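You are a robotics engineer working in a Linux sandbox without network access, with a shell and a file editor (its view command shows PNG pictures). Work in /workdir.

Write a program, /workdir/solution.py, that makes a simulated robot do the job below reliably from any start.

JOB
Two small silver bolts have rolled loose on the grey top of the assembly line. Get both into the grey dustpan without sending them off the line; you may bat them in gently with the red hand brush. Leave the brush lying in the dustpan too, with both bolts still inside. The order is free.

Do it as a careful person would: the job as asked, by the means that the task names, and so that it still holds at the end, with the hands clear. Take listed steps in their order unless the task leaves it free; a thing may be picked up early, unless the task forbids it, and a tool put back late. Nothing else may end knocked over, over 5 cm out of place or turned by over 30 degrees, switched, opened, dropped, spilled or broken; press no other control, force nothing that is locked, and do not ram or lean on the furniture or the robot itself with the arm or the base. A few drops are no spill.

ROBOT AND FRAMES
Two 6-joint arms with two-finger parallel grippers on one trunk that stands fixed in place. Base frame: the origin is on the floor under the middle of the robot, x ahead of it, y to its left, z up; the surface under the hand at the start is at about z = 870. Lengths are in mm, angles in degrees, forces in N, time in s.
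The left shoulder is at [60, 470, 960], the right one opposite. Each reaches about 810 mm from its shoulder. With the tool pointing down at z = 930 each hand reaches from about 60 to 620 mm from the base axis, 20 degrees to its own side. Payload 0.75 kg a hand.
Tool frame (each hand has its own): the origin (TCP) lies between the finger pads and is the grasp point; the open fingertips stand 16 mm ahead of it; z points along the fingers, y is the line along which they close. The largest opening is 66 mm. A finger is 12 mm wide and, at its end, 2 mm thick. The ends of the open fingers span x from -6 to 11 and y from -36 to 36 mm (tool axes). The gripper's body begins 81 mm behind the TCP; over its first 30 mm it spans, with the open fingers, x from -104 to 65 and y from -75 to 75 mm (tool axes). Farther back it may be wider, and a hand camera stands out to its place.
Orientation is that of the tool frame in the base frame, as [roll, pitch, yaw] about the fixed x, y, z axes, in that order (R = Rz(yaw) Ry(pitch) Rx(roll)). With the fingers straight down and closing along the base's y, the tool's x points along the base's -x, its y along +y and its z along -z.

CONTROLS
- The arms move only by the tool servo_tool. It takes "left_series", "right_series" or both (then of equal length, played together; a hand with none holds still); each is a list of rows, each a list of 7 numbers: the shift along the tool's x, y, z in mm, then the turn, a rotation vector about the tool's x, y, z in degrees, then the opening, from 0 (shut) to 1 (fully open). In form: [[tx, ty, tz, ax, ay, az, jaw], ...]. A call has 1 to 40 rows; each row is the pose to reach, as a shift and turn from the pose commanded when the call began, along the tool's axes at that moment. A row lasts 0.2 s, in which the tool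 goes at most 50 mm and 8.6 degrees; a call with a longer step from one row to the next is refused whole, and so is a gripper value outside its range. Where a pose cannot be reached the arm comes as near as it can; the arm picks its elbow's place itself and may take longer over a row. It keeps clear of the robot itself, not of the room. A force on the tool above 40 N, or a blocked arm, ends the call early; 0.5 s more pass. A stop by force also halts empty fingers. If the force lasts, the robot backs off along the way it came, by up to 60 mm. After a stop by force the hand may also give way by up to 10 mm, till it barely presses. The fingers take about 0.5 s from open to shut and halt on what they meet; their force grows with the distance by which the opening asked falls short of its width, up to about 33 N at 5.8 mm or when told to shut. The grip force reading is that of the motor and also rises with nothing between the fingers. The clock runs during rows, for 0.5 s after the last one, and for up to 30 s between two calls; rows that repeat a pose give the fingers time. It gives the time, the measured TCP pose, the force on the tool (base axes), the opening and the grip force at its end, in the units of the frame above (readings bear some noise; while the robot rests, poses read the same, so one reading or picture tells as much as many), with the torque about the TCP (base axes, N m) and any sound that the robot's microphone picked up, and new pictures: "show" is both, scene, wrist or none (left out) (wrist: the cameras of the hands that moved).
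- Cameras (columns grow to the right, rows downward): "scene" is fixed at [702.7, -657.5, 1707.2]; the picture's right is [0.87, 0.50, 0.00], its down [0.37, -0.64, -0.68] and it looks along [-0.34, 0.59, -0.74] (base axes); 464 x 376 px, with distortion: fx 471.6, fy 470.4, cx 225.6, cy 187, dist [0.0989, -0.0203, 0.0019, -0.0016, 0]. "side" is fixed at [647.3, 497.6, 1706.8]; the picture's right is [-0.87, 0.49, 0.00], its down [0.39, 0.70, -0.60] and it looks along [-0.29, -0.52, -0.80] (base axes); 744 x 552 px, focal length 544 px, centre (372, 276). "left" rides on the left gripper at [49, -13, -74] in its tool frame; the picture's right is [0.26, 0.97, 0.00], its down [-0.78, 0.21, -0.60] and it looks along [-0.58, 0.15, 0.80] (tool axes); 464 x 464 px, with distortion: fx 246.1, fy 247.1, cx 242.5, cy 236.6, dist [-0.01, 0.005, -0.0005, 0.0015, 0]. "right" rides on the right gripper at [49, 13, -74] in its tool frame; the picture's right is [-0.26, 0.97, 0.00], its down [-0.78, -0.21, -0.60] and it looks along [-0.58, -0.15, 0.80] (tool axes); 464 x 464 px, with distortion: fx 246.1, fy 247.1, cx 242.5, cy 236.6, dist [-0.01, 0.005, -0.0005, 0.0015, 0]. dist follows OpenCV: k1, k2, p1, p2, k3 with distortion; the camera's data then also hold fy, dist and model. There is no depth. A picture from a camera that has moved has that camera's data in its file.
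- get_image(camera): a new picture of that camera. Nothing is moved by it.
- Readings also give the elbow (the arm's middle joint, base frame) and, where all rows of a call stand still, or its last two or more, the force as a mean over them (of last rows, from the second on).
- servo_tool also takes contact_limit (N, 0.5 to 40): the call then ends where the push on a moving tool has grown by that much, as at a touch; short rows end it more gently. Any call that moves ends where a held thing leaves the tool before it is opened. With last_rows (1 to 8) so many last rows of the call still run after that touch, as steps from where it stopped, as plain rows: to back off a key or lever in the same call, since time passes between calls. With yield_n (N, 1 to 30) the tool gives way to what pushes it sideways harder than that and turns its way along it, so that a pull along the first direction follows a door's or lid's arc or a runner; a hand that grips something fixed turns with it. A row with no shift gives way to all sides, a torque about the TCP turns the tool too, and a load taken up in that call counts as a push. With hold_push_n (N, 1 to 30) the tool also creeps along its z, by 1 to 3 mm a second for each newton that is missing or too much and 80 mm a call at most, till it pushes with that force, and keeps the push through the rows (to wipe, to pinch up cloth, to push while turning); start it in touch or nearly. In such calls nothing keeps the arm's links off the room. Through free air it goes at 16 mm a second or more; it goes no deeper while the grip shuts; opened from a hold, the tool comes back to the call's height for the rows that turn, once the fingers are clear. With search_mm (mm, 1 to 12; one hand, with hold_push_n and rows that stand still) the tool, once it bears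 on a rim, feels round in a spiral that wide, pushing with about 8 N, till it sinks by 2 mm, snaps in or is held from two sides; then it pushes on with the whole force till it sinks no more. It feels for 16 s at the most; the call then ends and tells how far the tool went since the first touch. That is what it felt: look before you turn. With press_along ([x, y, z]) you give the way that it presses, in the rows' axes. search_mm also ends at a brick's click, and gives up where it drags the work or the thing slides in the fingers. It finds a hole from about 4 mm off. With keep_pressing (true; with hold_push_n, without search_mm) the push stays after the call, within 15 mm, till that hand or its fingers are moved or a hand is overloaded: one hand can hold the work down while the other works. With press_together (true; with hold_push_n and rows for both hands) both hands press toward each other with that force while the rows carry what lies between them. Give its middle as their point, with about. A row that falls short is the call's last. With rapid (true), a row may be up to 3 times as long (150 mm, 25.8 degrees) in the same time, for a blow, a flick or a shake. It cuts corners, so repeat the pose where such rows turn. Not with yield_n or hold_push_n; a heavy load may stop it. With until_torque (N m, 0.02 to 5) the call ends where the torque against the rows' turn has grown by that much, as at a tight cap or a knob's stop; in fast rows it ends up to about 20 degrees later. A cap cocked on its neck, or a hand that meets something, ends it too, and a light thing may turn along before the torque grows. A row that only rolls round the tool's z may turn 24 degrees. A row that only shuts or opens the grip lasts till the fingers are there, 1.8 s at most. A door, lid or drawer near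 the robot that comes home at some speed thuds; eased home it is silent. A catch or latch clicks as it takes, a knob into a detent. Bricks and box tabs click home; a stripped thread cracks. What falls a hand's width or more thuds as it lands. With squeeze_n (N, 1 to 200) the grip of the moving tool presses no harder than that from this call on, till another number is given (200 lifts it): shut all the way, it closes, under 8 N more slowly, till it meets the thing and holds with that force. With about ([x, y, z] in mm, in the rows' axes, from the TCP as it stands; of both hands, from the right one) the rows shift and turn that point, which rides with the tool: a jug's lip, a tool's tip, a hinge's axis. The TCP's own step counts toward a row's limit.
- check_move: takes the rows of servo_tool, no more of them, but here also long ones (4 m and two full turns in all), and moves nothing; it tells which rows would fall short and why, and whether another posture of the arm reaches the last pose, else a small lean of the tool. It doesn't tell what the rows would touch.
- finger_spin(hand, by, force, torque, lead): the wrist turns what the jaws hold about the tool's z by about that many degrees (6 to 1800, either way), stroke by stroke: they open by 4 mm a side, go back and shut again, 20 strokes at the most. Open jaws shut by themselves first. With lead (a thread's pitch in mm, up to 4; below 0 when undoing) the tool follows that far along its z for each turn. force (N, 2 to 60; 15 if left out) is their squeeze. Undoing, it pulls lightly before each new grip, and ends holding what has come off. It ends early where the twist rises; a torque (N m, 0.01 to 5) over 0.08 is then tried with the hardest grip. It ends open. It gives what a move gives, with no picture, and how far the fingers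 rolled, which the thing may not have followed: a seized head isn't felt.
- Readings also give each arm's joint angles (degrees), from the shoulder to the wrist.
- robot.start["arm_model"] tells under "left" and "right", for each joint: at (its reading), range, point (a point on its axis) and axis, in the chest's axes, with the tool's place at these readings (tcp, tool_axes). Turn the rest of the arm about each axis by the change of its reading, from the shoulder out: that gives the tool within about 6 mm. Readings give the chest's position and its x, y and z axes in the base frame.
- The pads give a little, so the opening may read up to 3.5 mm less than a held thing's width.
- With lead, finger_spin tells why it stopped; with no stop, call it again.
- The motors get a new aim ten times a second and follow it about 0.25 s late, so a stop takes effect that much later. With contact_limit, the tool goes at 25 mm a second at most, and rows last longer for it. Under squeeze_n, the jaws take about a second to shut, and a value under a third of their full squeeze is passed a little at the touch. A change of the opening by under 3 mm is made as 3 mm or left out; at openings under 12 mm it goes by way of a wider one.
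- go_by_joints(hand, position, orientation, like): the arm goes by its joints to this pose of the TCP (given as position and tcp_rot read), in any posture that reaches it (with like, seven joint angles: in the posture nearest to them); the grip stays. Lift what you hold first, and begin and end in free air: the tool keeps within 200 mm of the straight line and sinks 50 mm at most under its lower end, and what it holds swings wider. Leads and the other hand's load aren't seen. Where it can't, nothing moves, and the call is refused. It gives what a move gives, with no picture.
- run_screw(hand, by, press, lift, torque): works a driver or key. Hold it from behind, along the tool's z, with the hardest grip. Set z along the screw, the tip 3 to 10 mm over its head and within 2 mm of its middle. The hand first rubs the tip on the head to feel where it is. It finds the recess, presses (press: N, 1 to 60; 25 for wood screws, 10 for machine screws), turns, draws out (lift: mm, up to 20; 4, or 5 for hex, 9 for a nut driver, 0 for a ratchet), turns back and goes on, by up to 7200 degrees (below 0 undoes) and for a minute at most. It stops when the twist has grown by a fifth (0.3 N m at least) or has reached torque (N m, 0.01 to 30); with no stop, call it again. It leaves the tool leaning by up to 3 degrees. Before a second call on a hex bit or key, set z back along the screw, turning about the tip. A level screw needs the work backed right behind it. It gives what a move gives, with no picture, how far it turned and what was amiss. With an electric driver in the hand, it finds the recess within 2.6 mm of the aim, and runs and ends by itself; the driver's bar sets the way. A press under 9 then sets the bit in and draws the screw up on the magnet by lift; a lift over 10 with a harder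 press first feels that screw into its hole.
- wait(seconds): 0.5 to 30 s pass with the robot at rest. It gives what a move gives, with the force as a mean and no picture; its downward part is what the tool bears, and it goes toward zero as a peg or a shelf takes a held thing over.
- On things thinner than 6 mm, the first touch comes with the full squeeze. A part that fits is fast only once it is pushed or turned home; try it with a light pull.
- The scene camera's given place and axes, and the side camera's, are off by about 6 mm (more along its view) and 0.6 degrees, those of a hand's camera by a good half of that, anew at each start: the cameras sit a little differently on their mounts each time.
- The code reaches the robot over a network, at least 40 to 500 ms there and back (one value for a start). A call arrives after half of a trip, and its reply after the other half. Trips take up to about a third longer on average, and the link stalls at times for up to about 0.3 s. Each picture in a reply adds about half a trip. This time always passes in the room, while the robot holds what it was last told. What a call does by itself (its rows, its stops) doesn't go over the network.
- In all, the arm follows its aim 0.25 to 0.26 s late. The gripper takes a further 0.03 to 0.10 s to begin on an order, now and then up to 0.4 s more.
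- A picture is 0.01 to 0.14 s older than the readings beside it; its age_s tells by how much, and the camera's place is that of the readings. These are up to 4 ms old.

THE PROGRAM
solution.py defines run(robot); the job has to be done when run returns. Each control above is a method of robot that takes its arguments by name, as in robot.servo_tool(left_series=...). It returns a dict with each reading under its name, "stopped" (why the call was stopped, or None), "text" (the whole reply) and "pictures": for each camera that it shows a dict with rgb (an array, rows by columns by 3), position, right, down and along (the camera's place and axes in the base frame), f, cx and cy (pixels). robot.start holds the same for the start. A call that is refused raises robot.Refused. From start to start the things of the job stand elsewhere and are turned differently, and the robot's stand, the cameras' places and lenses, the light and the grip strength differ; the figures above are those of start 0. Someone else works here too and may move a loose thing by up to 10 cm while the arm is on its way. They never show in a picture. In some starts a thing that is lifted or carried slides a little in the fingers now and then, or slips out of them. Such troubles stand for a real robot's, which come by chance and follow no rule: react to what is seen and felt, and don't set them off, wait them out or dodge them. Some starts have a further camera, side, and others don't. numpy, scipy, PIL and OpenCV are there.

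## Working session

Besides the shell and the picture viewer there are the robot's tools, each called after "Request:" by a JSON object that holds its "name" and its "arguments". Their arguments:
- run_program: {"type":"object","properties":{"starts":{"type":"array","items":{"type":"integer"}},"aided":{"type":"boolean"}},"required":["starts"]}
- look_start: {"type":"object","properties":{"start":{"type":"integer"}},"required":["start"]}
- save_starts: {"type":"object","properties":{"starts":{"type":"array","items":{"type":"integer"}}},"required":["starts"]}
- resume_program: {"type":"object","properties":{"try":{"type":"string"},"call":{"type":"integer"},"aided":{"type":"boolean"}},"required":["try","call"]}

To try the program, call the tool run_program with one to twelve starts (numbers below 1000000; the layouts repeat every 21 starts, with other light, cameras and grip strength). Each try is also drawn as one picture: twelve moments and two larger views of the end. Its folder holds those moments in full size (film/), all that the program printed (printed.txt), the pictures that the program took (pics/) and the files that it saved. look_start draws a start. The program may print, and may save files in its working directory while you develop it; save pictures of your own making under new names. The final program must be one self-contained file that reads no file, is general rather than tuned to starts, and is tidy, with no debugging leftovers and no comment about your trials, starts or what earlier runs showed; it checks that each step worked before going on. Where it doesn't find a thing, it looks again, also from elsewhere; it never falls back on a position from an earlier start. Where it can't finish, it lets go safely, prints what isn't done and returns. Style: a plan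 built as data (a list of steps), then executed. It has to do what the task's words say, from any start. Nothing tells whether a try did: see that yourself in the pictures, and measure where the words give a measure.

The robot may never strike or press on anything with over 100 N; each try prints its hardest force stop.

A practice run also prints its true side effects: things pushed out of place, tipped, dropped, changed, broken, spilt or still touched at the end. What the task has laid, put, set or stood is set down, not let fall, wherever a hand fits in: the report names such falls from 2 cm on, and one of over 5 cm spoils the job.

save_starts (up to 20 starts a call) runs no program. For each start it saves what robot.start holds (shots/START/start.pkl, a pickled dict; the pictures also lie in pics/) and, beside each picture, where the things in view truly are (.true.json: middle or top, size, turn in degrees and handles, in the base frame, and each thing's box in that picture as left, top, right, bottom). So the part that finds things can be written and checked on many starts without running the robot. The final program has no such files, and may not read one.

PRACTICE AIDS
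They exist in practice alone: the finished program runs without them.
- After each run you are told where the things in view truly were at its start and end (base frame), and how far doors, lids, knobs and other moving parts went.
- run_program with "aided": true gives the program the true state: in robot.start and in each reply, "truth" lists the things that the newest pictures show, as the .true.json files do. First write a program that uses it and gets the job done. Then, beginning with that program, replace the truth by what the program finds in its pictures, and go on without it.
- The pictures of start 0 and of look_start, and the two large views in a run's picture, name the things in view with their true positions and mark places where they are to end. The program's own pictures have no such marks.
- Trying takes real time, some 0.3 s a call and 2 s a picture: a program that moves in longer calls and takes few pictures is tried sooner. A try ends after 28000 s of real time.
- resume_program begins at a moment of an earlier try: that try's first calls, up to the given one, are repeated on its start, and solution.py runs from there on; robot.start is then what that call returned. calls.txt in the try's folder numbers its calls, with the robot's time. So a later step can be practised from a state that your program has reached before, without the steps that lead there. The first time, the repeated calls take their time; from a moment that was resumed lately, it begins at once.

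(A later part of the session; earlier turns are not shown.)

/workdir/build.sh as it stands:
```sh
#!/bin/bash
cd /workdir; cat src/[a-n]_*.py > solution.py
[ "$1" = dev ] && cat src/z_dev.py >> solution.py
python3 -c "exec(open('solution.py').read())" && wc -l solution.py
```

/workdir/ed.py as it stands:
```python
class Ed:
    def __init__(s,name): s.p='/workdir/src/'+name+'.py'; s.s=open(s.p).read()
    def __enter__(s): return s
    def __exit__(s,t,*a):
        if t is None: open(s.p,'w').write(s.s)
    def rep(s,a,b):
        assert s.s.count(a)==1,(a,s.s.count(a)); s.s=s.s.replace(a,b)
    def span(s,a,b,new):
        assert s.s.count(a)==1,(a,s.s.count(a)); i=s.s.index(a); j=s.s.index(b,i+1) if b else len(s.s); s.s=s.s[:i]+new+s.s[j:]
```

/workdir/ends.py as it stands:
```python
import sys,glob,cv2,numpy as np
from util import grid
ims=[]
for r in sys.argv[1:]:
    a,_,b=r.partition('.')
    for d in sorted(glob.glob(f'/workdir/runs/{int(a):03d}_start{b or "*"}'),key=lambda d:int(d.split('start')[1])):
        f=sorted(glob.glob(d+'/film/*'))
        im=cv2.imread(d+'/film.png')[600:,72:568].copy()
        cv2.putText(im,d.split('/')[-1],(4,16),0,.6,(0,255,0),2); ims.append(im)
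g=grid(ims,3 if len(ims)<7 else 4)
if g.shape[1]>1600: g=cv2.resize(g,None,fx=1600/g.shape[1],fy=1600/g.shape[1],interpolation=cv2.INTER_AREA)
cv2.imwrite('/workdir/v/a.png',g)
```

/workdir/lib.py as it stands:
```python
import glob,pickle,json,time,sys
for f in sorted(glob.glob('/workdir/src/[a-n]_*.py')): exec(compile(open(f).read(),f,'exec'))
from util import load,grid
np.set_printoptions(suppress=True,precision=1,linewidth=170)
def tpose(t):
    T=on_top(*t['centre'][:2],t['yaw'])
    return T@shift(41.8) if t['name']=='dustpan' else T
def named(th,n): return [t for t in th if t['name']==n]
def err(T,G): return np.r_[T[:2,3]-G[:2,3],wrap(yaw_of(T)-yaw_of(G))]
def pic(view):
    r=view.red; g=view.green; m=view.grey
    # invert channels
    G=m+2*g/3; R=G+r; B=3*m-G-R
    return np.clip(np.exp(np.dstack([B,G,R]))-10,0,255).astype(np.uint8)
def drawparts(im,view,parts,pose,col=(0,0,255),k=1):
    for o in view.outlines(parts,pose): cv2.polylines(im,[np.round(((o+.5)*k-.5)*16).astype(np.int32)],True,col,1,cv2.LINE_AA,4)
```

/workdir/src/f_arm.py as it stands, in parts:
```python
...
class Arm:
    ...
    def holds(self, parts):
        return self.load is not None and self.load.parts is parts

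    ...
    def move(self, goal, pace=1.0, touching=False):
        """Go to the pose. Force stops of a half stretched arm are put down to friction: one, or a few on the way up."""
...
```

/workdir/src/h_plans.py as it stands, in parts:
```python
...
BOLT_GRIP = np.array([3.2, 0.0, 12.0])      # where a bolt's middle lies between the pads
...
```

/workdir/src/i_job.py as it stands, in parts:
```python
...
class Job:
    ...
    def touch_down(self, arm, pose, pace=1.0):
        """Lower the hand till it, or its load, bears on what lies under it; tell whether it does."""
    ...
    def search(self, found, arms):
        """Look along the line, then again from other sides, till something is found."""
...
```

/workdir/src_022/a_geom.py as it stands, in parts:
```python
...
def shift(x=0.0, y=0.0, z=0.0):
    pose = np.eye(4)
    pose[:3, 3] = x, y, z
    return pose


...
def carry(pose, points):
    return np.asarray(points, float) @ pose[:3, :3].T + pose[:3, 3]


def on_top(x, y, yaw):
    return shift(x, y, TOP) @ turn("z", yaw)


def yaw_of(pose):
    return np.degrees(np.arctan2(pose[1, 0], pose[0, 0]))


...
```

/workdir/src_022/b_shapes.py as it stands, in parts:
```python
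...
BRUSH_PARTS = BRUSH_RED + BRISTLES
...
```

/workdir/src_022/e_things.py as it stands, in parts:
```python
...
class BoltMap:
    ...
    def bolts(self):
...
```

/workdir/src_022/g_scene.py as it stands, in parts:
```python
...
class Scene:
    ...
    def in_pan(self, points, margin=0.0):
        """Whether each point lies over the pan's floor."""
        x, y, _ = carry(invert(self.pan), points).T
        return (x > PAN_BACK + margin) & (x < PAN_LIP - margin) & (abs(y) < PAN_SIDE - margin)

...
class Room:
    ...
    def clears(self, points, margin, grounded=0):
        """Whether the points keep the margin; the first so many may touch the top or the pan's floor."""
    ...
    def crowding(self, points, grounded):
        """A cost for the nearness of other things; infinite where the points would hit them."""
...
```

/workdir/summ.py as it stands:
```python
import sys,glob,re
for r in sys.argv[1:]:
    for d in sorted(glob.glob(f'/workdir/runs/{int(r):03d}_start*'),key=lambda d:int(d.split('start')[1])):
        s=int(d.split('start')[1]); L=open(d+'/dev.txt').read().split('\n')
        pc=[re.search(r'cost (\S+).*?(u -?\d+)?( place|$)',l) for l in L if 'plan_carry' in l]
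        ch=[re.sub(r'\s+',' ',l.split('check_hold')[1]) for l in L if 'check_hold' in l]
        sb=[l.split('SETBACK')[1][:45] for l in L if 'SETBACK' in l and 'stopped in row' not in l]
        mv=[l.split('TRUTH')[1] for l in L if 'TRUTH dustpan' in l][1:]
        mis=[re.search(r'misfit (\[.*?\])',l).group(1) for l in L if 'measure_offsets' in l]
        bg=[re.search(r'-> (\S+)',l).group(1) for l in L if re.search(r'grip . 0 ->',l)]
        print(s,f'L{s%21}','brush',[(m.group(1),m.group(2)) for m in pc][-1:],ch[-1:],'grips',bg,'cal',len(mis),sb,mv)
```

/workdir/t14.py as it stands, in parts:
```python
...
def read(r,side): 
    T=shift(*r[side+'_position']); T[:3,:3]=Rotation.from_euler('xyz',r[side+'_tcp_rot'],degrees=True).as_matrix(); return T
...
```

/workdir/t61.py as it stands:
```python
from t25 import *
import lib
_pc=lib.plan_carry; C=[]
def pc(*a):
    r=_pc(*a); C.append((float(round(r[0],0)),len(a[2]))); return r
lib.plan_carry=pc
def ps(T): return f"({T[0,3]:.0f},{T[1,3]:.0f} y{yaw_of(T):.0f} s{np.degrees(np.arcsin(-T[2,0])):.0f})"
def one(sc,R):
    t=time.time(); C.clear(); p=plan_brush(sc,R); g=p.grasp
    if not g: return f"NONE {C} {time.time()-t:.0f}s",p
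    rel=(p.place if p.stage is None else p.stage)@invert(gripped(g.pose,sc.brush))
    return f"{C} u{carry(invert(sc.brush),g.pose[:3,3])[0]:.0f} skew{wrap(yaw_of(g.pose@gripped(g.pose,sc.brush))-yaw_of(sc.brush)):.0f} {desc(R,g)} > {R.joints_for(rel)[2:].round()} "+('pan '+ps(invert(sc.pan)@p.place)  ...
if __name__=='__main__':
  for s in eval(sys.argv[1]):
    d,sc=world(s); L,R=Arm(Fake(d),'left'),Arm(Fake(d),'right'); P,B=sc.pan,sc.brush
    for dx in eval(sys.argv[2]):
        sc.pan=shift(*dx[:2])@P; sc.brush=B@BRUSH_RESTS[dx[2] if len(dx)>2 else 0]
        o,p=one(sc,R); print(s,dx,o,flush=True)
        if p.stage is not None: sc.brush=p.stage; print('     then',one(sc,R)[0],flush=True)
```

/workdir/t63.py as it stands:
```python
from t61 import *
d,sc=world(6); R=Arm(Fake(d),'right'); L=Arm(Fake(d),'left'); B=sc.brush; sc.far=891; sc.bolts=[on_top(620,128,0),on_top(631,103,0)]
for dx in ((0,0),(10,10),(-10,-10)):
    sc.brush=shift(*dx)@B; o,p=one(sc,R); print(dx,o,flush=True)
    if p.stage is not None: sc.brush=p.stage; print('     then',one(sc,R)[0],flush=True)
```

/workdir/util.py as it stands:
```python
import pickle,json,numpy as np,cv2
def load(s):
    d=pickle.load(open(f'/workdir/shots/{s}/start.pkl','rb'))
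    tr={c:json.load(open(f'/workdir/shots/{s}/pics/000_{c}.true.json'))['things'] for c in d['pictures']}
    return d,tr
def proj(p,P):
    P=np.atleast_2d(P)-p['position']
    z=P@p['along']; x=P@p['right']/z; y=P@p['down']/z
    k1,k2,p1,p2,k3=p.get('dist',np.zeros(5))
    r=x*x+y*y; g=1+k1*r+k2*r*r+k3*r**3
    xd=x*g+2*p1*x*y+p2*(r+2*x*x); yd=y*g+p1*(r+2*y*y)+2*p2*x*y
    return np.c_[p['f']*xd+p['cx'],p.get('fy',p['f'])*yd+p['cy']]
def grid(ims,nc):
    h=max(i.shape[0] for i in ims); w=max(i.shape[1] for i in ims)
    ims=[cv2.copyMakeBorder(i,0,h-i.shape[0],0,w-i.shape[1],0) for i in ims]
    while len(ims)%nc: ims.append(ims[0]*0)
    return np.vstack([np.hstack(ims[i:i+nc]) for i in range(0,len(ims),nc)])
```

Request:
{"name": "run_program", "arguments": {"starts": [213,224,225,226,227,228,229,230,216,218,234,237], "aided": true}}

```text
start 213: the program ran to its end; ended at 282 s after 122 calls; force stops 0; side effects: none; picture: runs/027_start213/film.png
truly, at the start (base frame, mm): terminal bolt middle [508.0, 264.0, 875.0], turned -87.0 degrees; dustpan middle [520.0, -10.0, 902.0], turned -2.0 degrees; terminal bolt middle [642.0, 301.0, 875.0], turned -6.0 degrees; hand brush middle [737.0, -257.0, 909.0], turned -153.0 degrees
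truly, at the end (base frame, mm): terminal bolt middle [592.0, 58.0, 879.0], turned -63.0 degrees; dustpan middle [520.0, -10.0, 902.0], turned -2.0 degrees; terminal bolt middle [547.0, 59.0, 879.0], turned -73.0 degrees; hand brush middle [590.0, 13.0, 913.0], turned -121.0 degrees; wired breaker chassis middle [486.0, -686.0, 915.0], turned -89.0 degrees
Both bolts and the brush lie in the dustpan.
pics 23 cpu 31

start 224: the program ran to its end; ended at 280 s after 122 calls; force stops 0; side effects: none; picture: runs/027_start224/film.png
truly, at the start (base frame, mm): terminal bolt middle [481.0, 231.0, 875.0], turned -133.0 degrees; dustpan middle [516.0, -4.0, 902.0], turned -12.0 degrees; terminal bolt middle [602.0, 231.0, 875.0], turned -22.0 degrees; hand brush middle [329.0, -274.0, 909.0], turned -30.0 degrees
truly, at the end (base frame, mm): terminal bolt middle [543.0, 7.0, 879.0], turned 135.0 degrees; dustpan middle [516.0, -4.0, 902.0], turned -12.0 degrees; terminal bolt middle [563.0, 46.0, 879.0], turned -8.0 degrees; hand brush middle [521.0, -76.0, 912.0], turned 36.0 degrees; wired breaker chassis middle [336.0, -687.0, 915.0], turned -89.0 degrees; wired breaker chassis middle [514.0, -568.0, 915.0], turned -91.0 degrees; wired breaker chassis middle [518.0, -686.0, 915.0], turned -92.0 degrees; wired breaker chassis middle [337.0, -806.0, 915.0], turned -89.0 degrees
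Both bolts and the brush lie in the dustpan.
pics 24 cpu 32

start 225: the program ran to its end; ended at 274 s after 123 calls; force stops 0; side effects: none; picture: runs/027_start225/film.png
truly, at the start (base frame, mm): terminal bolt middle [479.0, 152.0, 875.0], turned -25.0 degrees; dustpan middle [581.0, -61.0, 902.0], turned 170.0 degrees; terminal bolt middle [591.0, 194.0, 875.0], turned -21.0 degrees; hand brush middle [395.0, -319.0, 909.0], turned -28.0 degrees
truly, at the end (base frame, mm): terminal bolt middle [543.0, -4.0, 879.0], turned -46.0 degrees; dustpan middle [581.0, -61.0, 902.0], turned 170.0 degrees; terminal bolt middle [509.0, -29.0, 879.0], turned -51.0 degrees; hand brush middle [566.0, -44.0, 912.0], turned -141.0 degrees; wired breaker chassis middle [386.0, -737.0, 915.0], turned -89.0 degrees; wired breaker chassis middle [564.0, -618.0, 915.0], turned -91.0 degrees
Both bolts and the brush lie in the dustpan.
pics 24 cpu 24

start 226: the program ran to its end; ended at 352 s after 128 calls; force stops 0; side effects: none; picture: runs/027_start226/film.png
truly, at the start (base frame, mm): terminal bolt middle [498.0, 244.0, 875.0], turned 54.0 degrees; dustpan middle [564.0, -15.0, 902.0], turned -1.0 degrees; terminal bolt middle [642.0, 317.0, 875.0], turned 74.0 degrees; hand brush middle [563.0, -304.0, 909.0], turned 155.0 degrees
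truly, at the end (base frame, mm): terminal bolt middle [588.0, 40.0, 879.0], turned -32.0 degrees; dustpan middle [564.0, -15.0, 902.0], turned -1.0 degrees; terminal bolt middle [630.0, 49.0, 879.0], turned -68.0 degrees; hand brush middle [648.0, -3.0, 913.0], turned -133.0 degrees; wired breaker chassis middle [386.0, -686.0, 915.0], turned -89.0 degrees; wired breaker chassis middle [564.0, -568.0, 915.0], turned -91.0 degrees; wired breaker chassis middle [568.0, -686.0, 915.0], turned -91.0 degrees; wired breaker chassis middle [388.0, -806.0, 915.0], turned -89.0 degrees
Both bolts and the brush lie in the dustpan.
pics 25 cpu 31

start 227: the program ran to its end; ended at 280 s after 129 calls; force stops 1, the hardest at 40 N; side effects: none; picture: runs/027_start227/film.png
truly, at the start (base frame, mm): terminal bolt middle [687.0, 250.0, 875.0], turned -11.0 degrees; dustpan middle [628.0, -18.0, 902.0], turned 161.0 degrees; terminal bolt middle [760.0, 189.0, 875.0], turned -101.0 degrees; hand brush middle [553.0, -306.0, 909.0], turned 165.0 degrees
truly, at the end (base frame, mm): terminal bolt middle [589.0, 61.0, 879.0], turned -38.0 degrees; dustpan middle [628.0, -18.0, 902.0], turned 161.0 degrees; terminal bolt middle [588.0, -64.0, 879.0], turned -132.0 degrees; hand brush middle [617.0, 2.0, 912.0], turned -150.0 degrees; wired breaker chassis middle [436.0, -687.0, 915.0], turned -89.0 degrees; wired breaker chassis middle [614.0, -568.0, 915.0], turned -91.0 degrees; wired breaker chassis middle [437.0, -806.0, 915.0], turned -89.0 degrees
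Both bolts and the brush lie in the dustpan.
pics 24 cpu 22

start 228: the program ran to its end; ended at 367 s after 159 calls; force stops 7, the hardest at 40 N; side effects: none; picture: runs/027_start228/film.png
truly, at the start (base frame, mm): terminal bolt middle [330.0, 293.0, 875.0], turned -56.0 degrees; dustpan middle [564.0, 65.0, 902.0], turned -84.0 degrees; terminal bolt middle [506.0, 363.0, 875.0], turned 144.0 degrees; hand brush middle [390.0, -166.0, 909.0], turned 5.0 degrees; wired breaker chassis middle [336.0, -586.0, 915.0], turned -89.0 degrees; wired breaker chassis middle [514.0, -468.0, 915.0], turned -91.0 degrees; wired breaker chassis middle [338.0, -706.0, 915.0], turned -89.0 degrees; wired breaker chassis middle [518.0, -586.0, 915.0], turned -91.0 degrees; wired breaker chassis middle [515.0, -703.0, 915.0], turned -89.0 degrees
truly, at the end (base frame, mm): terminal bolt middle [608.0, -4.0, 879.0], turned -36.0 degrees; dustpan middle [564.0, 65.0, 902.0], turned -84.0 degrees; terminal bolt middle [498.0, 42.0, 879.0], turned 91.0 degrees; hand brush middle [578.0, 50.0, 912.0], turned -132.0 degrees; wired breaker chassis middle [336.0, -586.0, 915.0], turned -89.0 degrees; wired breaker chassis middle [514.0, -468.0, 915.0], turned -91.0 degrees; wired breaker chassis middle [518.0, -586.0, 915.0], turned -91.0 degrees; wired breaker chassis middle [338.0, -706.0, 915.0], turned -89.0 degrees; wired breaker chassis middle [515.0, -703.0, 915.0], turned -89.0 degrees
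Setback in 'lay the brush in the dustpan': the right arm stopped in row 6 (right hand): the force on the tool passed its limit at 40 N (the readings are from after the stop); the commanded pose is now the measured one
Both bolts and the brush lie in the dustpan.
pics 27 cpu 31

start 229: the program ran to its end; ended at 322 s after 123 calls; force stops 0; side effects: none; picture: runs/027_start229/film.png
truly, at the start (base frame, mm): terminal bolt middle [549.0, 173.0, 875.0], turned -20.0 degrees; dustpan middle [512.0, -40.0, 902.0], turned -4.0 degrees; terminal bolt middle [636.0, 226.0, 875.0], turned -48.0 degrees; hand brush middle [566.0, -345.0, 909.0], turned 100.0 degrees
truly, at the end (base frame, mm): terminal bolt middle [553.0, 22.0, 879.0], turned -20.0 degrees; dustpan middle [512.0, -40.0, 902.0], turned -4.0 degrees; terminal bolt middle [552.0, -15.0, 879.0], turned -50.0 degrees; hand brush middle [529.0, -108.0, 912.0], turned 44.0 degrees; wired breaker chassis middle [336.0, -686.0, 915.0], turned -89.0 degrees; wired breaker chassis middle [514.0, -568.0, 915.0], turned -91.0 degrees; wired breaker chassis middle [518.0, -686.0, 915.0], turned -91.0 degrees; wired breaker chassis middle [338.0, -806.0, 915.0], turned -89.0 degrees
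Both bolts and the brush lie in the dustpan.
pics 24 cpu 43

start 230: the program ran to its end; ended at 286 s after 128 calls; force stops 0; side effects: none; picture: runs/027_start230/film.png
truly, at the start (base frame, mm): terminal bolt middle [513.0, 251.0, 875.0], turned 67.0 degrees; dustpan middle [452.0, 0.0, 902.0], turned 0.0 degrees; terminal bolt middle [668.0, 197.0, 875.0], turned 10.0 degrees; hand brush middle [596.0, -237.0, 909.0], turned -145.0 degrees
truly, at the end (base frame, mm): terminal bolt middle [484.0, 77.0, 879.0], turned 97.0 degrees; dustpan middle [452.0, 0.0, 902.0], turned 0.0 degrees; terminal bolt middle [462.0, 60.0, 879.0], turned -5.0 degrees; hand brush middle [532.0, 33.0, 913.0], turned -120.0 degrees; wired breaker chassis middle [336.0, -686.0, 915.0], turned -89.0 degrees; wired breaker chassis middle [514.0, -568.0, 915.0], turned -91.0 degrees; wired breaker chassis middle [518.0, -686.0, 915.0], turned -91.0 degrees; wired breaker chassis middle [338.0, -806.0, 915.0], turned -89.0 degrees
Both bolts and the brush lie in the dustpan.
pics 23 cpu 28

start 216: the program ran to its end; ended at 361 s after 136 calls; force stops 0; side effects: none; picture: runs/027_start216/film.png
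truly, at the start (base frame, mm): terminal bolt middle [611.0, 214.0, 875.0], turned -136.0 degrees; dustpan middle [602.0, 50.0, 902.0], turned 0.0 degrees; terminal bolt middle [732.0, 238.0, 875.0], turned -147.0 degrees; hand brush middle [727.0, -170.0, 909.0], turned 158.0 degrees
truly, at the end (base frame, mm): terminal bolt middle [633.0, 127.0, 879.0], turned -170.0 degrees; dustpan middle [602.0, 50.0, 902.0], turned 0.0 degrees; terminal bolt middle [629.0, 84.0, 879.0], turned 164.0 degrees; hand brush middle [672.0, 61.0, 915.0], turned -108.0 degrees; wired breaker chassis middle [486.0, -637.0, 915.0], turned -89.0 degrees; wired breaker chassis middle [487.0, -756.0, 915.0], turned -89.0 degrees
Both bolts and the brush lie in the dustpan.
pics 24 cpu 44

start 218: the program ran to its end; ended at 318 s after 129 calls; force stops 0; side effects: none; picture: runs/027_start218/film.png
truly, at the start (base frame, mm): terminal bolt middle [541.0, 199.0, 875.0], turned -31.0 degrees; dustpan middle [552.0, 50.0, 902.0], turned 0.0 degrees; terminal bolt middle [614.0, 202.0, 875.0], turned -56.0 degrees; hand brush middle [646.0, -208.0, 909.0], turned 22.0 degrees
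truly, at the end (base frame, mm): terminal bolt middle [606.0, 122.0, 879.0], turned -38.0 degrees; dustpan middle [552.0, 50.0, 902.0], turned 0.0 degrees; terminal bolt middle [572.0, 111.0, 879.0], turned -7.0 degrees; hand brush middle [575.0, -2.0, 912.0], turned 50.0 degrees; wired breaker chassis middle [436.0, -637.0, 915.0], turned -89.0 degrees; wired breaker chassis middle [614.0, -518.0, 915.0], turned -91.0 degrees; wired breaker chassis middle [437.0, -756.0, 915.0], turned -89.0 degrees; wired breaker chassis middle [618.0, -636.0, 915.0], turned -92.0 degrees
Both bolts and the brush lie in the dustpan.
pics 24 cpu 48

start 234: the program ran to its end; ended at 287 s after 127 calls; force stops 0; side effects: none; picture: runs/027_start234/film.png
truly, at the start (base frame, mm): terminal bolt middle [508.0, 264.0, 875.0], turned -87.0 degrees; dustpan middle [520.0, -10.0, 902.0], turned -2.0 degrees; terminal bolt middle [642.0, 301.0, 875.0], turned -6.0 degrees; hand brush middle [737.0, -257.0, 909.0], turned -153.0 degrees
truly, at the end (base frame, mm): terminal bolt middle [552.0, 53.0, 879.0], turned -76.0 degrees; dustpan middle [520.0, -10.0, 902.0], turned -2.0 degrees; terminal bolt middle [590.0, 56.0, 879.0], turned -69.0 degrees; hand brush middle [608.0, 3.0, 913.0], turned -133.0 degrees; wired breaker chassis middle [486.0, -686.0, 915.0], turned -89.0 degrees
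Both bolts and the brush lie in the dustpan.
pics 23 cpu 33

start 237: the program ran to its end; ended at 342 s after 135 calls; force stops 0; side effects: none; picture: runs/027_start237/film.png
truly, at the start (base frame, mm): terminal bolt middle [611.0, 215.0, 875.0], turned -136.0 degrees; dustpan middle [602.0, 50.0, 902.0], turned 0.0 degrees; terminal bolt middle [732.0, 239.0, 875.0], turned -147.0 degrees; hand brush middle [727.0, -170.0, 909.0], turned 158.0 degrees
truly, at the end (base frame, mm): terminal bolt middle [647.0, 114.0, 879.0], turned -177.0 degrees; dustpan middle [602.0, 50.0, 902.0], turned 0.0 degrees; terminal bolt middle [618.0, 126.0, 879.0], turned -179.0 degrees; hand brush middle [687.0, 62.0, 913.0], turned -132.0 degrees; wired breaker chassis middle [486.0, -636.0, 915.0], turned -89.0 degrees; wired breaker chassis middle [488.0, -756.0, 915.0], turned -89.0 degrees; wired breaker chassis middle [664.0, -518.0, 915.0], turned -91.0 degrees
Both bolts and the brush lie in the dustpan.
pics 23 cpu 42
```

```bash
cd /workdir; python3 summ.py 27 | cut -c1-230; python3 ends.py 027; sed -n '/plan_carry/h; ${x;p}' runs/027_start228/dev.txt; grep -n "take_brush" runs/027_start228/dev.txt | head -1
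```

```text
213 L3 brush [('62', 'u 33')] [' [ 0. -0. 0. 0. 0. 0.] match 0.79 droop 0 truth tilt [0]'] grips ['6.8', '6.6', '35.5'] cal 2 [] []
216 L6 brush [('172', 'u -108')] [' [-3.5 -0. 14.2 0. 29.3 -0. ] match 0.72 droop 0 truth tilt [27]'] grips ['6.6', '6.2', '37.4'] cal 2 [] []
218 L8 brush [('104', 'u 21')] [' [ 0. -0. 0. 0. 3.1 -0. ] match 0.68 droop 0 truth tilt [1]'] grips ['7.0', '7.5', '35.7'] cal 3 [] []
224 L14 brush [('69', 'u 37')] [' [ 0. -0. 0. 0. 0. 0.] match 0.65 droop 0 truth tilt [1]'] grips ['12.2', '6.5', '35.3'] cal 2 [] []
225 L15 brush [('50', 'u 33')] [' [-0. 0. 0. 0. 0. 0.] match 0.64 droop 0 truth tilt [1]'] grips ['6.6', '12.1', '35.4'] cal 2 [] []
226 L16 brush [('86', 'u 63')] [' [-0. -0. 0. 0. 0. 0.] match 0.51 droop 0 truth tilt [1]'] grips ['11.9', '6.1', '35.4'] cal 2 [] []
227 L17 brush [('59', 'u 48')] [' [-0. 0. 0. 0. 0. 0.] match 0.74 droop 0 truth tilt [1]'] grips ['6.9', '30.8', '35.4'] cal 2 [] []
228 L18 brush [('65', 'u 33')] [' [-0. 0. 0. 0. 0. 0.] match 0.81 droop 0 truth tilt [1]'] grips ['6.5', '6.5', '35.3', '35.3'] cal 2 [] []
229 L19 brush [('56', 'u 37')] [' [ 0. 0. -0. 0. 0. 0.] match 0.70 droop 0 truth tilt [1]'] grips ['12.0', '12.3', '35.4'] cal 3 [] []
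230 L20 brush [('37', 'u 33')] [' [ 0. 0. -0. 0. 0. 0.] match 0.78 droop 0 truth tilt [0]'] grips ['6.6', '12.4', '35.5'] cal 2 [] []
234 L3 brush [('67', 'u 33')] [' [ 0. 0. -0. 0. 0. 0.] match 0.85 droop 0 truth tilt [0]'] grips ['12.2', '12.0', '35.6'] cal 2 [] []
237 L6 brush [('167', 'u -83')] [' [-0. -0. 0. -0. 17.3 -0. ] match 0.66 droop 0 truth tilt [15]'] grips ['7.0', '6.4', '36.8'] cal 2 [] []
[105 246] plan_carry cost 65 [ 413. -167.   57.] lean 35 roll 0 open 66 q [  34.   48.   47.   19.  112. -146.] u 33 place (570,45,3 y-133) in pan (-24,12,3 y-48)
144:[110 261] look #24 right take_brush lean 34
```

View /workdir/v/a.png

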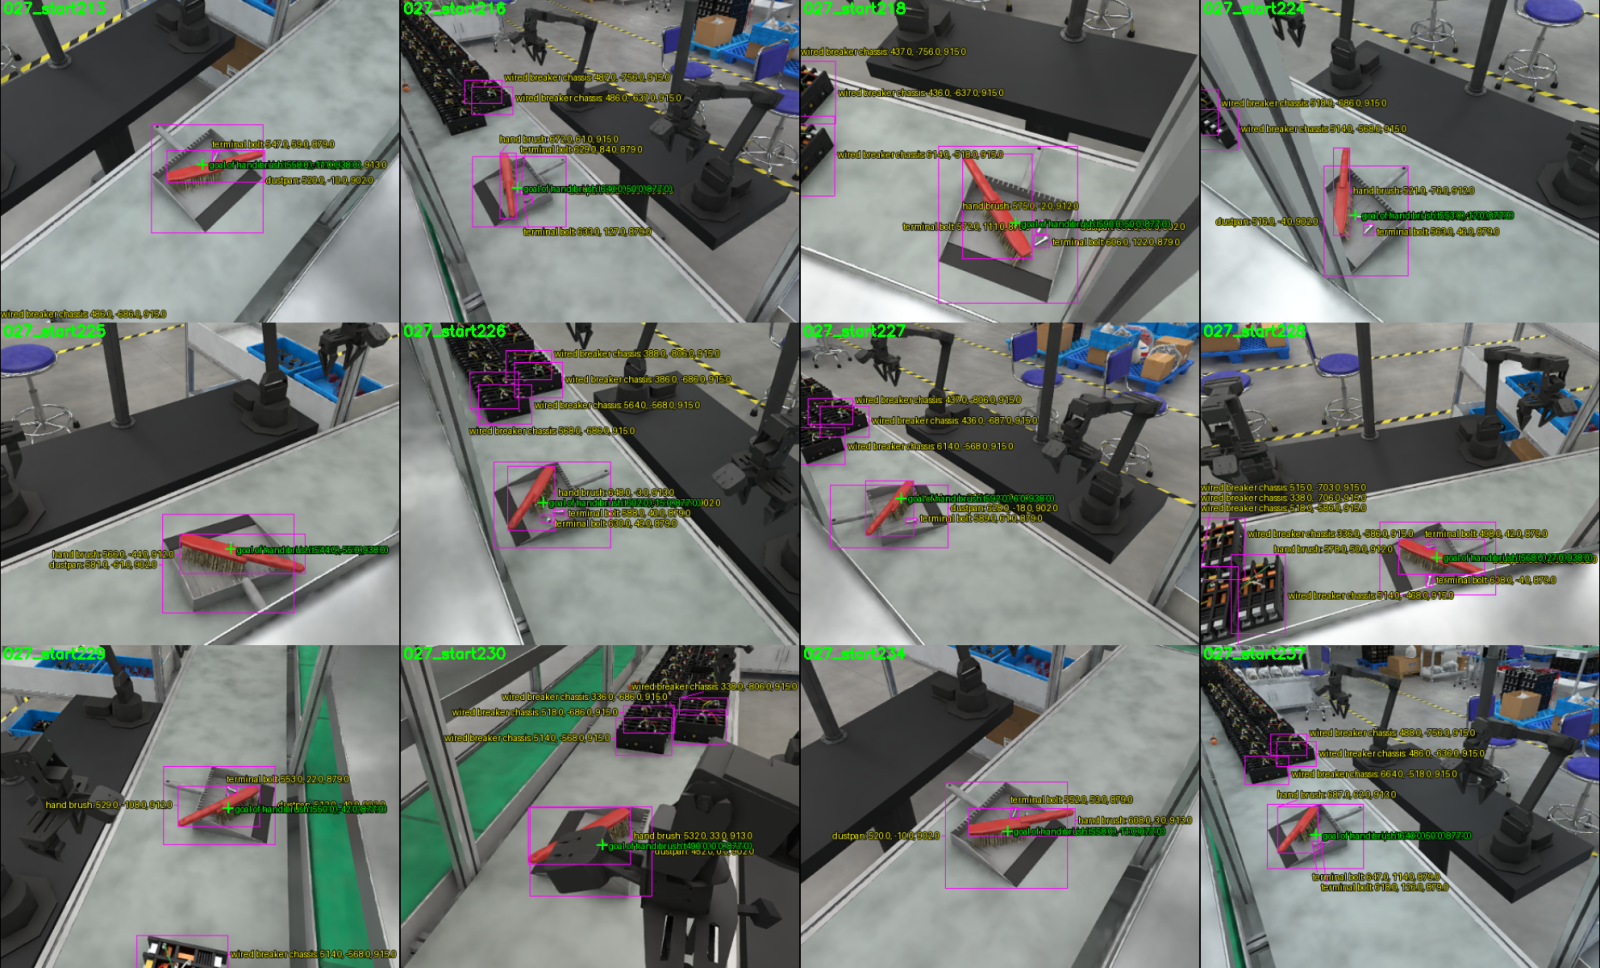

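```bash
cd /workdir && for s in 228 216; do echo == $s; sed -n '/take_brush/,$p' runs/027_start$s/dev.txt | grep -v __init__ | cut -c1-150 | sed 's/: the force on the tool.*//' ; done
```

```text
== 228
[110 261] look #24 right take_brush lean 34
[112 266] move r to [ 404. -174.  107.] err [1.  0.6 0.2] rot 0.5 w 65.9 el 46.0 F 7
[113 268] move r to [ 409. -171.   85.] err [ 1.1 -1.2 -0.5] rot 0.3 w 65.9 el 46.7 F 1
[114 270] move r to [ 415. -167.   57.] err [-1.1 -2.  -2.9] rot 0.5 w 65.9 el 47.8 F 20
[115 272] grip r 0 -> 35.3 z 54.8 F 21
[116 274] move r to [ 408. -172.   80.] err [2.4 1.2 1.1] rot 0.6 w 35.3 el 46.6 F 9
[117 277] move r to [ 387. -187.  183.] err [1.6 1.4 2.1] rot 0.8 w 35.3 el 44.7 F 11
[121 295] move r to [519.  -6. 180.] err [-0.9 -1.1 -0.2] rot 0.5 w 35.3 el 32.6 F 33
[122 298] STOP stopped in row 12 (right hand)
[125 303] STOP stopped in row 6 (right hand)
[127 305] STOP stopped in row 6 (right hand)
[128 307] move l to [339. 219. 297.] err [-0.9  0.8 -1.6] rot 0.0 w 65.9 el 91.9 F 1 T
[130 309] grip r 0 -> 35.3 z 101.2 F 10
[132 311] STOP stopped in row 5 (right hand)
[134 314] move r to [536.  10. 125.] err [-0.3  0.3 11.7] rot 0.6 w 35.3 el 30.2 F 36
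[135 316] move r to [539.  15. 100.] err [-0.  -0.8  2.4] rot 0.1 w 35.3 el 33.5 F 34
[136 316] TRUTH hand brush [571.  42. 956.] -132
[136 316] look #25 left watch_pan lean 32
[136 316] find_pan 0.68 n64 (560,22,0 y-84) d 2.6
[136 316] check_hold [-0.  0.  0.  0.  0.  0.] match 0.81 droop 0 truth tilt [1]
[137 322] move r to [534.   9. 125.] err [-0.7  0.  -7.1] rot 1.1 w 35.3 el 32.2 F 22
[138 324] move r to [542.  17.  88.] err [ 0.2 -1.1  0.2] rot 0.4 w 35.3 el 33.9 F 23
[139 326] move r to [544.  20.  74.] err [-0.  -0.7 -5.7] rot 0.3 w 35.3 el 35.0 F 28
[140 328] move r to [547.  22.  58.] err [-2.1 -1.7  1.4] rot 0.3 w 35.3 el 36.2 F 5 T
[141 329] move r to [547.  22.  54.] err [ 0.2 -1.2  4.5] rot 0.6 w 35.3 el 36.4 F 19 T
[142 330] ease z 57.7 F [10.6, 9.8, 3.7]
[143 332] grip r 42 -> 42.5 z 53.4 F 25
[144 333] grip r 66 -> 65.9 z 52.4 F 26
[145 335] move r to [541.  15.  82.] err [-1.4  0.2 -7.6] rot 0.9 w 65.9 el 36.8 F 10 T
[146 337] STOP stopped in row 8 (right hand)
[148 340] move r to [531.   7. 118.] err [ 0.5  0.1 -4.8] rot 0.4 w 65.9 el 36.5 F 28
[148 340] let_go [547.  22.  58.] lean 35 roll 0 open 66 q [45. 55. 34.  3. 53. -1.]
[150 344] STOP stopped in row 4 (right hand)
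[156 356] move r to [456. -91. 196.] err [ 0.4  0.6 -0.5] rot 0.3 w 65.9 el 64.3 F 29
[157 356] TRUTH hand brush [578.  50. 912.] -132
[157 356] look #26 right inspect_pan lean 26
[157 356] find_pan 0.75 n91 (557,18,0 y-85) d 3.9
[157 356] study shown (492,40,0 y92) (601,-8,0 y136) known 2+0 edges 231 726 brush (570,46,0 y-132)
[158 361] move l to [290. 450. 270.] err [0.3 0.  0.2] rot 0.2 w 65.9 el 96.0 F 11
[159 367] move r to [ 290. -450.  270.] err [-0.4  0.2  0.7] rot 0.3 w 65.9 el 96.9 F 16
== 216
[102 264] look #20 right take_brush lean 47
[105 272] move r to [ 634. -151.  107.] err [-0.9 -0.2 -2.5] rot 0.5 w 66.0 el 43.8 F 16
[106 274] move r to [ 638. -148.   85.] err [-0.7 -1.6 -0.7] rot 0.3 w 66.0 el 44.7 F 12
[108 278] move r to [ 642. -144.   57.] err [0.2 0.9 1.6] rot 0.4 w 66.0 el 44.0 F 18
[109 280] grip r 0 -> 37.4 z 57.2 F 5
[110 283] move r to [ 635. -150.  105.] err [-0.9  0.9 -4.3] rot 0.8 w 35.6 el 43.4 F 15
[111 286] move r to [ 613. -166.  181.] err [-0.4  1.5 -3.8] rot 0.7 w 35.6 el 42.2 F 14
[112 294] move r to [607. -39. 174.] err [-0.1 -0.8 -5.6] rot 0.6 w 35.6 el 43.1 F 7
[114 299] move r to [622. -29. 119.] err [0.5 0.6 2.8] rot 0.3 w 35.6 el 42.2 F 10
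[115 299] TRUTH hand brush [672.  45. 931.] -133
[115 299] look #21 left watch_pan lean 32
[115 299] find_pan 0.73 n77 (646,35,0 y-2) d 3.2
[115 299] check_hold [-3.5 -0.  14.2  0.  29.3 -0. ] match 0.72 droop 0 truth tilt [27]
[116 305] move r to [609. -38. 174.] err [ 2.4 -0.8 -5. ] rot 0.7 w 35.6 el 40.7 F 27
[118 312] move r to [636. -50. 147.] err [ 2.6 -0.8 -2.2] rot 0.6 w 35.6 el 38.3 F 17
[119 314] move r to [645. -46.  92.] err [-0.6  0.7  2.9] rot 0.5 w 35.6 el 39.5 F 19
[120 317] move r to [647. -45.  76.] err [ 1.1 -0.1 10.1] rot 1.2 w 35.6 el 39.9 F 13
[121 318] move r to [648. -44.  60.] err [ 2.2 -1.4 24.5] rot 2.3 w 35.6 el 40.4 F 16 T
[122 320] move r to [648. -44.  56.] err [ 1.5 -0.3 27.9] rot 2.9 w 35.6 el 41.0 F 26 T
[123 321] ease z 84.5 F [21.1, 9.7, 1.7]
[124 323] grip r 43 -> 42.8 z 80.1 F 20
[125 324] grip r 66 -> 65.6 z 80.6 F 7
[126 326] move r to [644. -45. 111.] err [ 1.6 -0.7  2.9] rot 0.5 w 65.6 el 41.6 F 15 T
[127 328] move r to [642. -48. 138.] err [-0.3 -0.2  3. ] rot 0.7 w 65.6 el 41.4 F 16
[127 328] let_go [648. -44.  60.] lean 66 roll 0 open 66 q [ 26.  59.  40.  68.  45. -75.]
[130 338] move r to [528. -76. 174.] err [-0.6  0.5 -0.5] rot 0.2 w 65.6 el 56.7 F 26
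[131 338] TRUTH hand brush [672.  61. 915.] -108
[131 338] look #22 right inspect_pan lean 34
[131 338] find_pan 0.66 n51 (650,34,0 y-2) d 1.4
[131 338] study shown (649,68,0 y174) (648,113,0 y-171) known 2+0 edges 432 891 brush (669,32,13 y-111 up0.96)
[132 345] move r to [ 423. -160.  297.] err [-0.2  0.4 -0.2] rot 0.2 w 65.6 el 69.7 F 20
[133 349] move l to [534. 142. 219.] err [ 0.   0.6 -1.4] rot 0.3 w 66.0 el 53.0 F 29
[134 349] look #23 left sight_brush lean 26
[134 349] study shown (642,67,0 y177) (649,113,0 y-173) known 2+0 edges 432 894 brush (683,35,0 y-92)
[135 356] move l to [290. 450. 270.] err [0.3 0.1 0.3] rot 0.5 w 66.0 el 99.2 F 15
[136 361] move r to [ 290. -450.  270.] err [-0.2  1.3  0.2] rot 0.6 w 65.6 el 96.8 F 14
```

```bash
cd /workdir && python3 show.py 27.216 21 22 23 && grep -E "plan_carry|TRUTH" runs/027_start216/dev.txt | cut -c1-200 | tail -8; ls runs/027_start216/film
```

```text
[68 181] TRUTH terminal bolt [633. 127. 879.] -170
[87 225] TRUTH terminal bolt [624.  86. 919.] 161
[97 246] TRUTH terminal bolt [629.  84. 879.] 164
[100 254] plan_carry cost 201 [ 645. -152.   57.] lean 47 roll 0 open 66 q [ 39.  51.  45. -41.  60.  74.] u 94 place (697,46,3 y-134) in pan (48,12,3 y-132)
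[100 254] plan_carry cost 120 [ 673. -164.   58.] lean 50 roll 0 open 66 q [ 37.  55.  39. -43.  59.  72.] u 64 place (552,-250,0 y120) in pan (-88,-288,0 y122)
[100 254] plan_carry cost 172 [ 606. -344.   67.] lean 19 roll -10 open 54 q [   7.   43.   48.   21.   86. -111.] u -108 place (623,-36,3 y46) in pan (-24,-72,3 y48)
[115 299] TRUTH hand brush [672.  45. 931.] -133
[131 338] TRUTH hand brush [672.  61. 915.] -108
00_0s.png
01_18s.png
02_43s.png
03_63s.png
04_87s.png
05_111s.png
06_132s.png
07_169s.png
08_201s.png
09_239s.png
10_305s.png
11_361s.png
```

View /workdir/v/a.png

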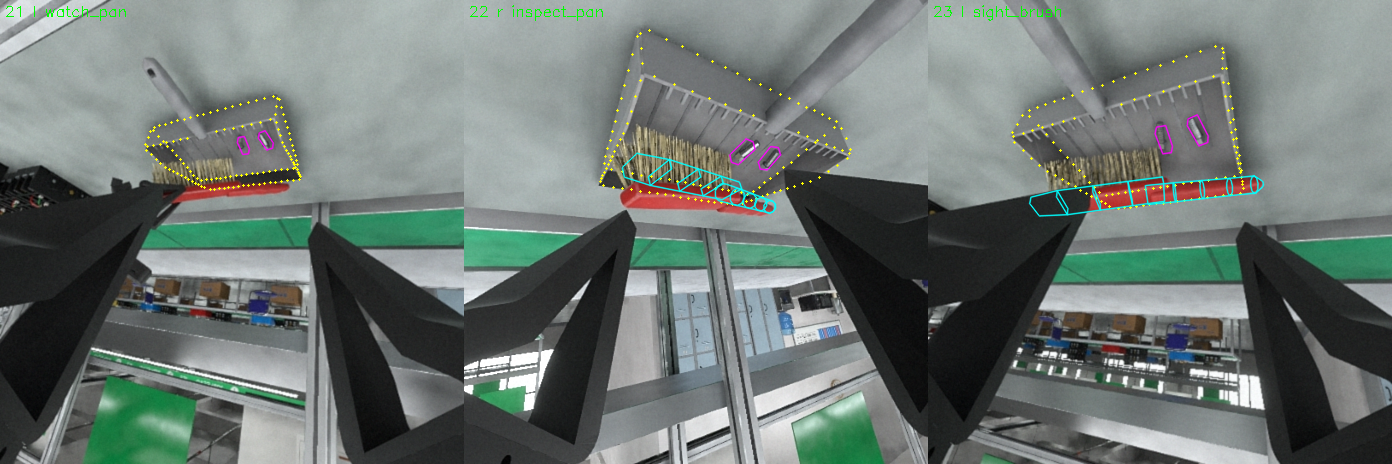

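```bash
cd /workdir && python3 - <<'EOF'
import glob,re,numpy as np
rows=[]
for f in sorted(glob.glob('/workdir/runs/02[0567]_*/dev.txt')):
    L=open(f).read().split('\n'); st=False; ez=None; ch=None
    for l in L:
        if 'take_brush' in l: st=True
        if not st: continue
        if 'check_hold' in l: ch=re.sub(r'\s+',' ',l.split('check_hold')[1])
        m=re.search(r'ease z (\S+)',l)
        if m: ez=float(m.group(1))
        m=re.search(r'let_go \[\s*\S+\s+\S+\s+(\S+)\]',l)
        if m: rows.append((round(ez-float(m.group(1)),1) if ez else None,f.split('/')[3],ch)); ez=None
print([r[0] for r in rows])
for r in rows:
    if r[0] is None or abs(r[0])>6 or (r[2] and abs(float(r[2].replace('[',' ').split()[0]))+abs(float(r[2].replace('[',' ').split()[2]))>5): print(r)
EOF
```

```text
[9.4, -1.5, 0.0, -0.1, 2.3, 1.8, None, -1.2, 3.1, 3.2, 4.7, -0.4, 12.5, -0.1, 5.6, -1.5, -1.1, 8.9, -0.8, 2.8, -1.0, 2.6, 1.7, 1.1, 3.8, 1.1, 2.1, 1.1, 2.1, -1.1, 0.6, -0.5, 24.5, 2.9, 0.5, 2.0, 2.7, 0.8, -0.3, 0.8, -1.2, 0.4, 4.7]
(9.4, '020_start42', ' [ 0. 0. -0. 0. 12.6 -0. ] match 0.59 droop 0 truth tilt [12]')
(None, '020_start48', ' [-0. -0. 0. 0. 30.7 -0. ] match 0.86 droop 0 truth tilt [88]')
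(-1.2, '020_start50', ' [-6.7 -0. 10.7 -0. 34. -0. ] match 0.78 droop 0 truth tilt [38]')
(12.5, '020_start69', None)
(8.9, '025_start71', ' [ 0. -0. -0. 0. 0. 0.] match 0.44 droop 0 truth tilt [1]')
(2.1, '026_start221', ' [-9.6 0. 2.7 0. 0. 0. ] match 0.75 droop 0 truth tilt [1]')
(24.5, '027_start216', ' [-3.5 -0. 14.2 0. 29.3 -0. ] match 0.72 droop 0 truth tilt [27]')
```

```bash
cd /workdir && cat > e7.py <<'EOF'
from ed import Ed
with Ed('i_job') as e:
    e.rep('''        place = release.pose @ arm.load.held
        if arm.holds(BRUSH_PARTS):
            self.touch_down(arm, shift(z=2) @ release.pose, 0.7)
            self.scene.brush = place
        else:
            arm.move(release.pose, touching=True)
            self.scene.bolts.append(on_top(*carry(release.pose, BOLT_GRIP)[:2], yaw_of(place)))
''','''        if arm.holds(BRUSH_PARTS):
            self.scene.brush = self.lower_brush(arm, release.pose) @ arm.load.held
        else:
            arm.move(release.pose, touching=True)
            self.scene.bolts.append(on_top(*carry(release.pose, BOLT_GRIP)[:2], yaw_of(release.pose @ arm.load.held)))
''')
    e.rep('''    def let_go(self, arm, release):
''','''    def lower_brush(self, arm, pose):
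        """Lower the brush till it stands; if it meets the pan's wall, once more nearer to the middle. Give the pose."""
        self.touch_down(arm, shift(z=2) @ pose, 0.7)
        head = carry(pose @ arm.load.held, (65, 0, 0))
        if arm.pose[2, 3] > pose[2, 3] + 18 and self.scene.in_pan(head):
            inward = (self.scene.pan[:3, 3] - head)[:2]
            pose = shift(*(20 * inward / max(np.linalg.norm(inward), 20))) @ pose
            arm.move(shift(z=arm.pose[2, 3] + 15 - pose[2, 3]) @ pose, 0.7, touching=True)
            self.touch_down(arm, shift(z=2) @ pose, 0.7)
        return pose

    def let_go(self, arm, release):
''')
with Ed('h_plans') as e:
    e.rep('''                cost += slant + room.crowding(points, len(head))
''','''                cost += slant + room.crowding(points, len(head)) + 10 * (not room.clears(points, 20, len(head)))
''')
EOF
python3 e7.py; python3 t63.py;  python3 t61.py "[0,2,3,5,7,8,9,16,17,18,19]" "[(0,0)]"
```

```text
(0, 0) [(243.0, 184), (129.0, 557), (150.0, 184)] u64 skew14 lean 47 roll 0 q [ 40 -39  55  59] > [ 58. -44.  93. 111.] STAGE (534,-250 y120 s0) 8s
     then [(150.0, 184), (34.0, 561), (150.0, 184)] u-108 skew0 lean 16 roll 0 q [  41   15   98 -111] > [ 38.   3.  78. -11.] pan (-24,-60 y48 s0) 12s
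(10, 10) [(267.0, 184), (143.0, 555), (150.0, 184)] u64 skew14 lean 50 roll 0 q [ 34 -41  56  59] > [ 58. -47.  95. 112.] STAGE (534,-250 y120 s0) 8s
     then [(150.0, 184), (34.0, 561), (150.0, 184)] u-108 skew0 lean 16 roll 0 q [  41   15   98 -111] > [ 38.   3.  78. -11.] pan (-24,-60 y48 s0) 12s
(-10, -10) [(221.0, 184), (115.0, 557), (150.0, 184)] u64 skew7 lean 47 roll 0 q [ 41 -42  60  66] > [ 58. -44.  93. 111.] STAGE (534,-250 y120 s0) 8s
     then [(150.0, 184), (34.0, 561), (150.0, 184)] u-108 skew0 lean 16 roll 0 q [  41   15   98 -111] > [ 38.   3.  78. -11.] pan (-24,-60 y48 s0) 11s
0 (0, 0) [(90.0, 314)] u22 skew0 lean 30 roll 0 q [126  30  36 -58] > [41. -7. 60. 15.] pan (-24,72 y-48 s0) 3s
2 (0, 0) [(73.0, 444)] u33 skew0 lean 35 roll 0 q [ 71 -34  57  69] > [ 39.  19.  59. -35.] pan (24,24 y-120 s0) 2s
3 (0, 0) [(68.0, 439)] u48 skew0 lean 35 roll 0 q [ 54   9  48 -17] > [ 37.  13.  57. -24.] pan (36,36 y-120 s0) 1s
5 (0, 0) [(92.0, 415)] u63 skew0 lean 40 roll 0 q [ 63 -37  92 114] > [ 44.  10.  47. -15.] pan (36,24 y-120 s-0) 4s
7 (0, 0) [(47.0, 442)] u33 skew0 lean 30 roll 0 q [  93   32   70 -102] > [47. -1. 56.  3.] pan (-24,-24 y48 s-0) 1s
8 (0, 0) [(108.0, 439)] u36 skew-7 lean 44 roll 0 q [ 60 -14  35  20] > [ 39.   8.  44. -11.] pan (-24,-72 y48 s-0) 2s
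9 (0, 0) [(90.0, 449)] u-36 skew0 lean 30 roll 0 q [112  -7  32  13] > [49. -3. 56.  5.] pan (36,36 y-120 s0) 2s
16 (0, 0) [(96.0, 442)] u63 skew0 lean 40 roll 0 q [101 -47  50  90] > [ 46.  11.  46. -17.] pan (48,12 y-132 s0) 3s
17 (0, 0) [(62.0, 441)] u48 skew0 lean 35 roll 0 q [105 -38  42  71] > [ 43. -10.  54.  18.] pan (-24,-12 y48 s-0) 2s
18 (0, 0) [(75.0, 314)] u37 skew0 lean 30 roll 0 q [102 -29  44  61] > [41. -6. 60. 12.] pan (36,-72 y120 s0) 2s
19 (0, 0) [(51.0, 438)] u37 skew0 lean 24 roll 0 q [ 65  24  80 -95] > [41.  2. 66. -5.] pan (-24,-36 y48 s-0) 1s
```

```bash
cd /workdir && ./build.sh dev
```

```text
1801 solution.py
```

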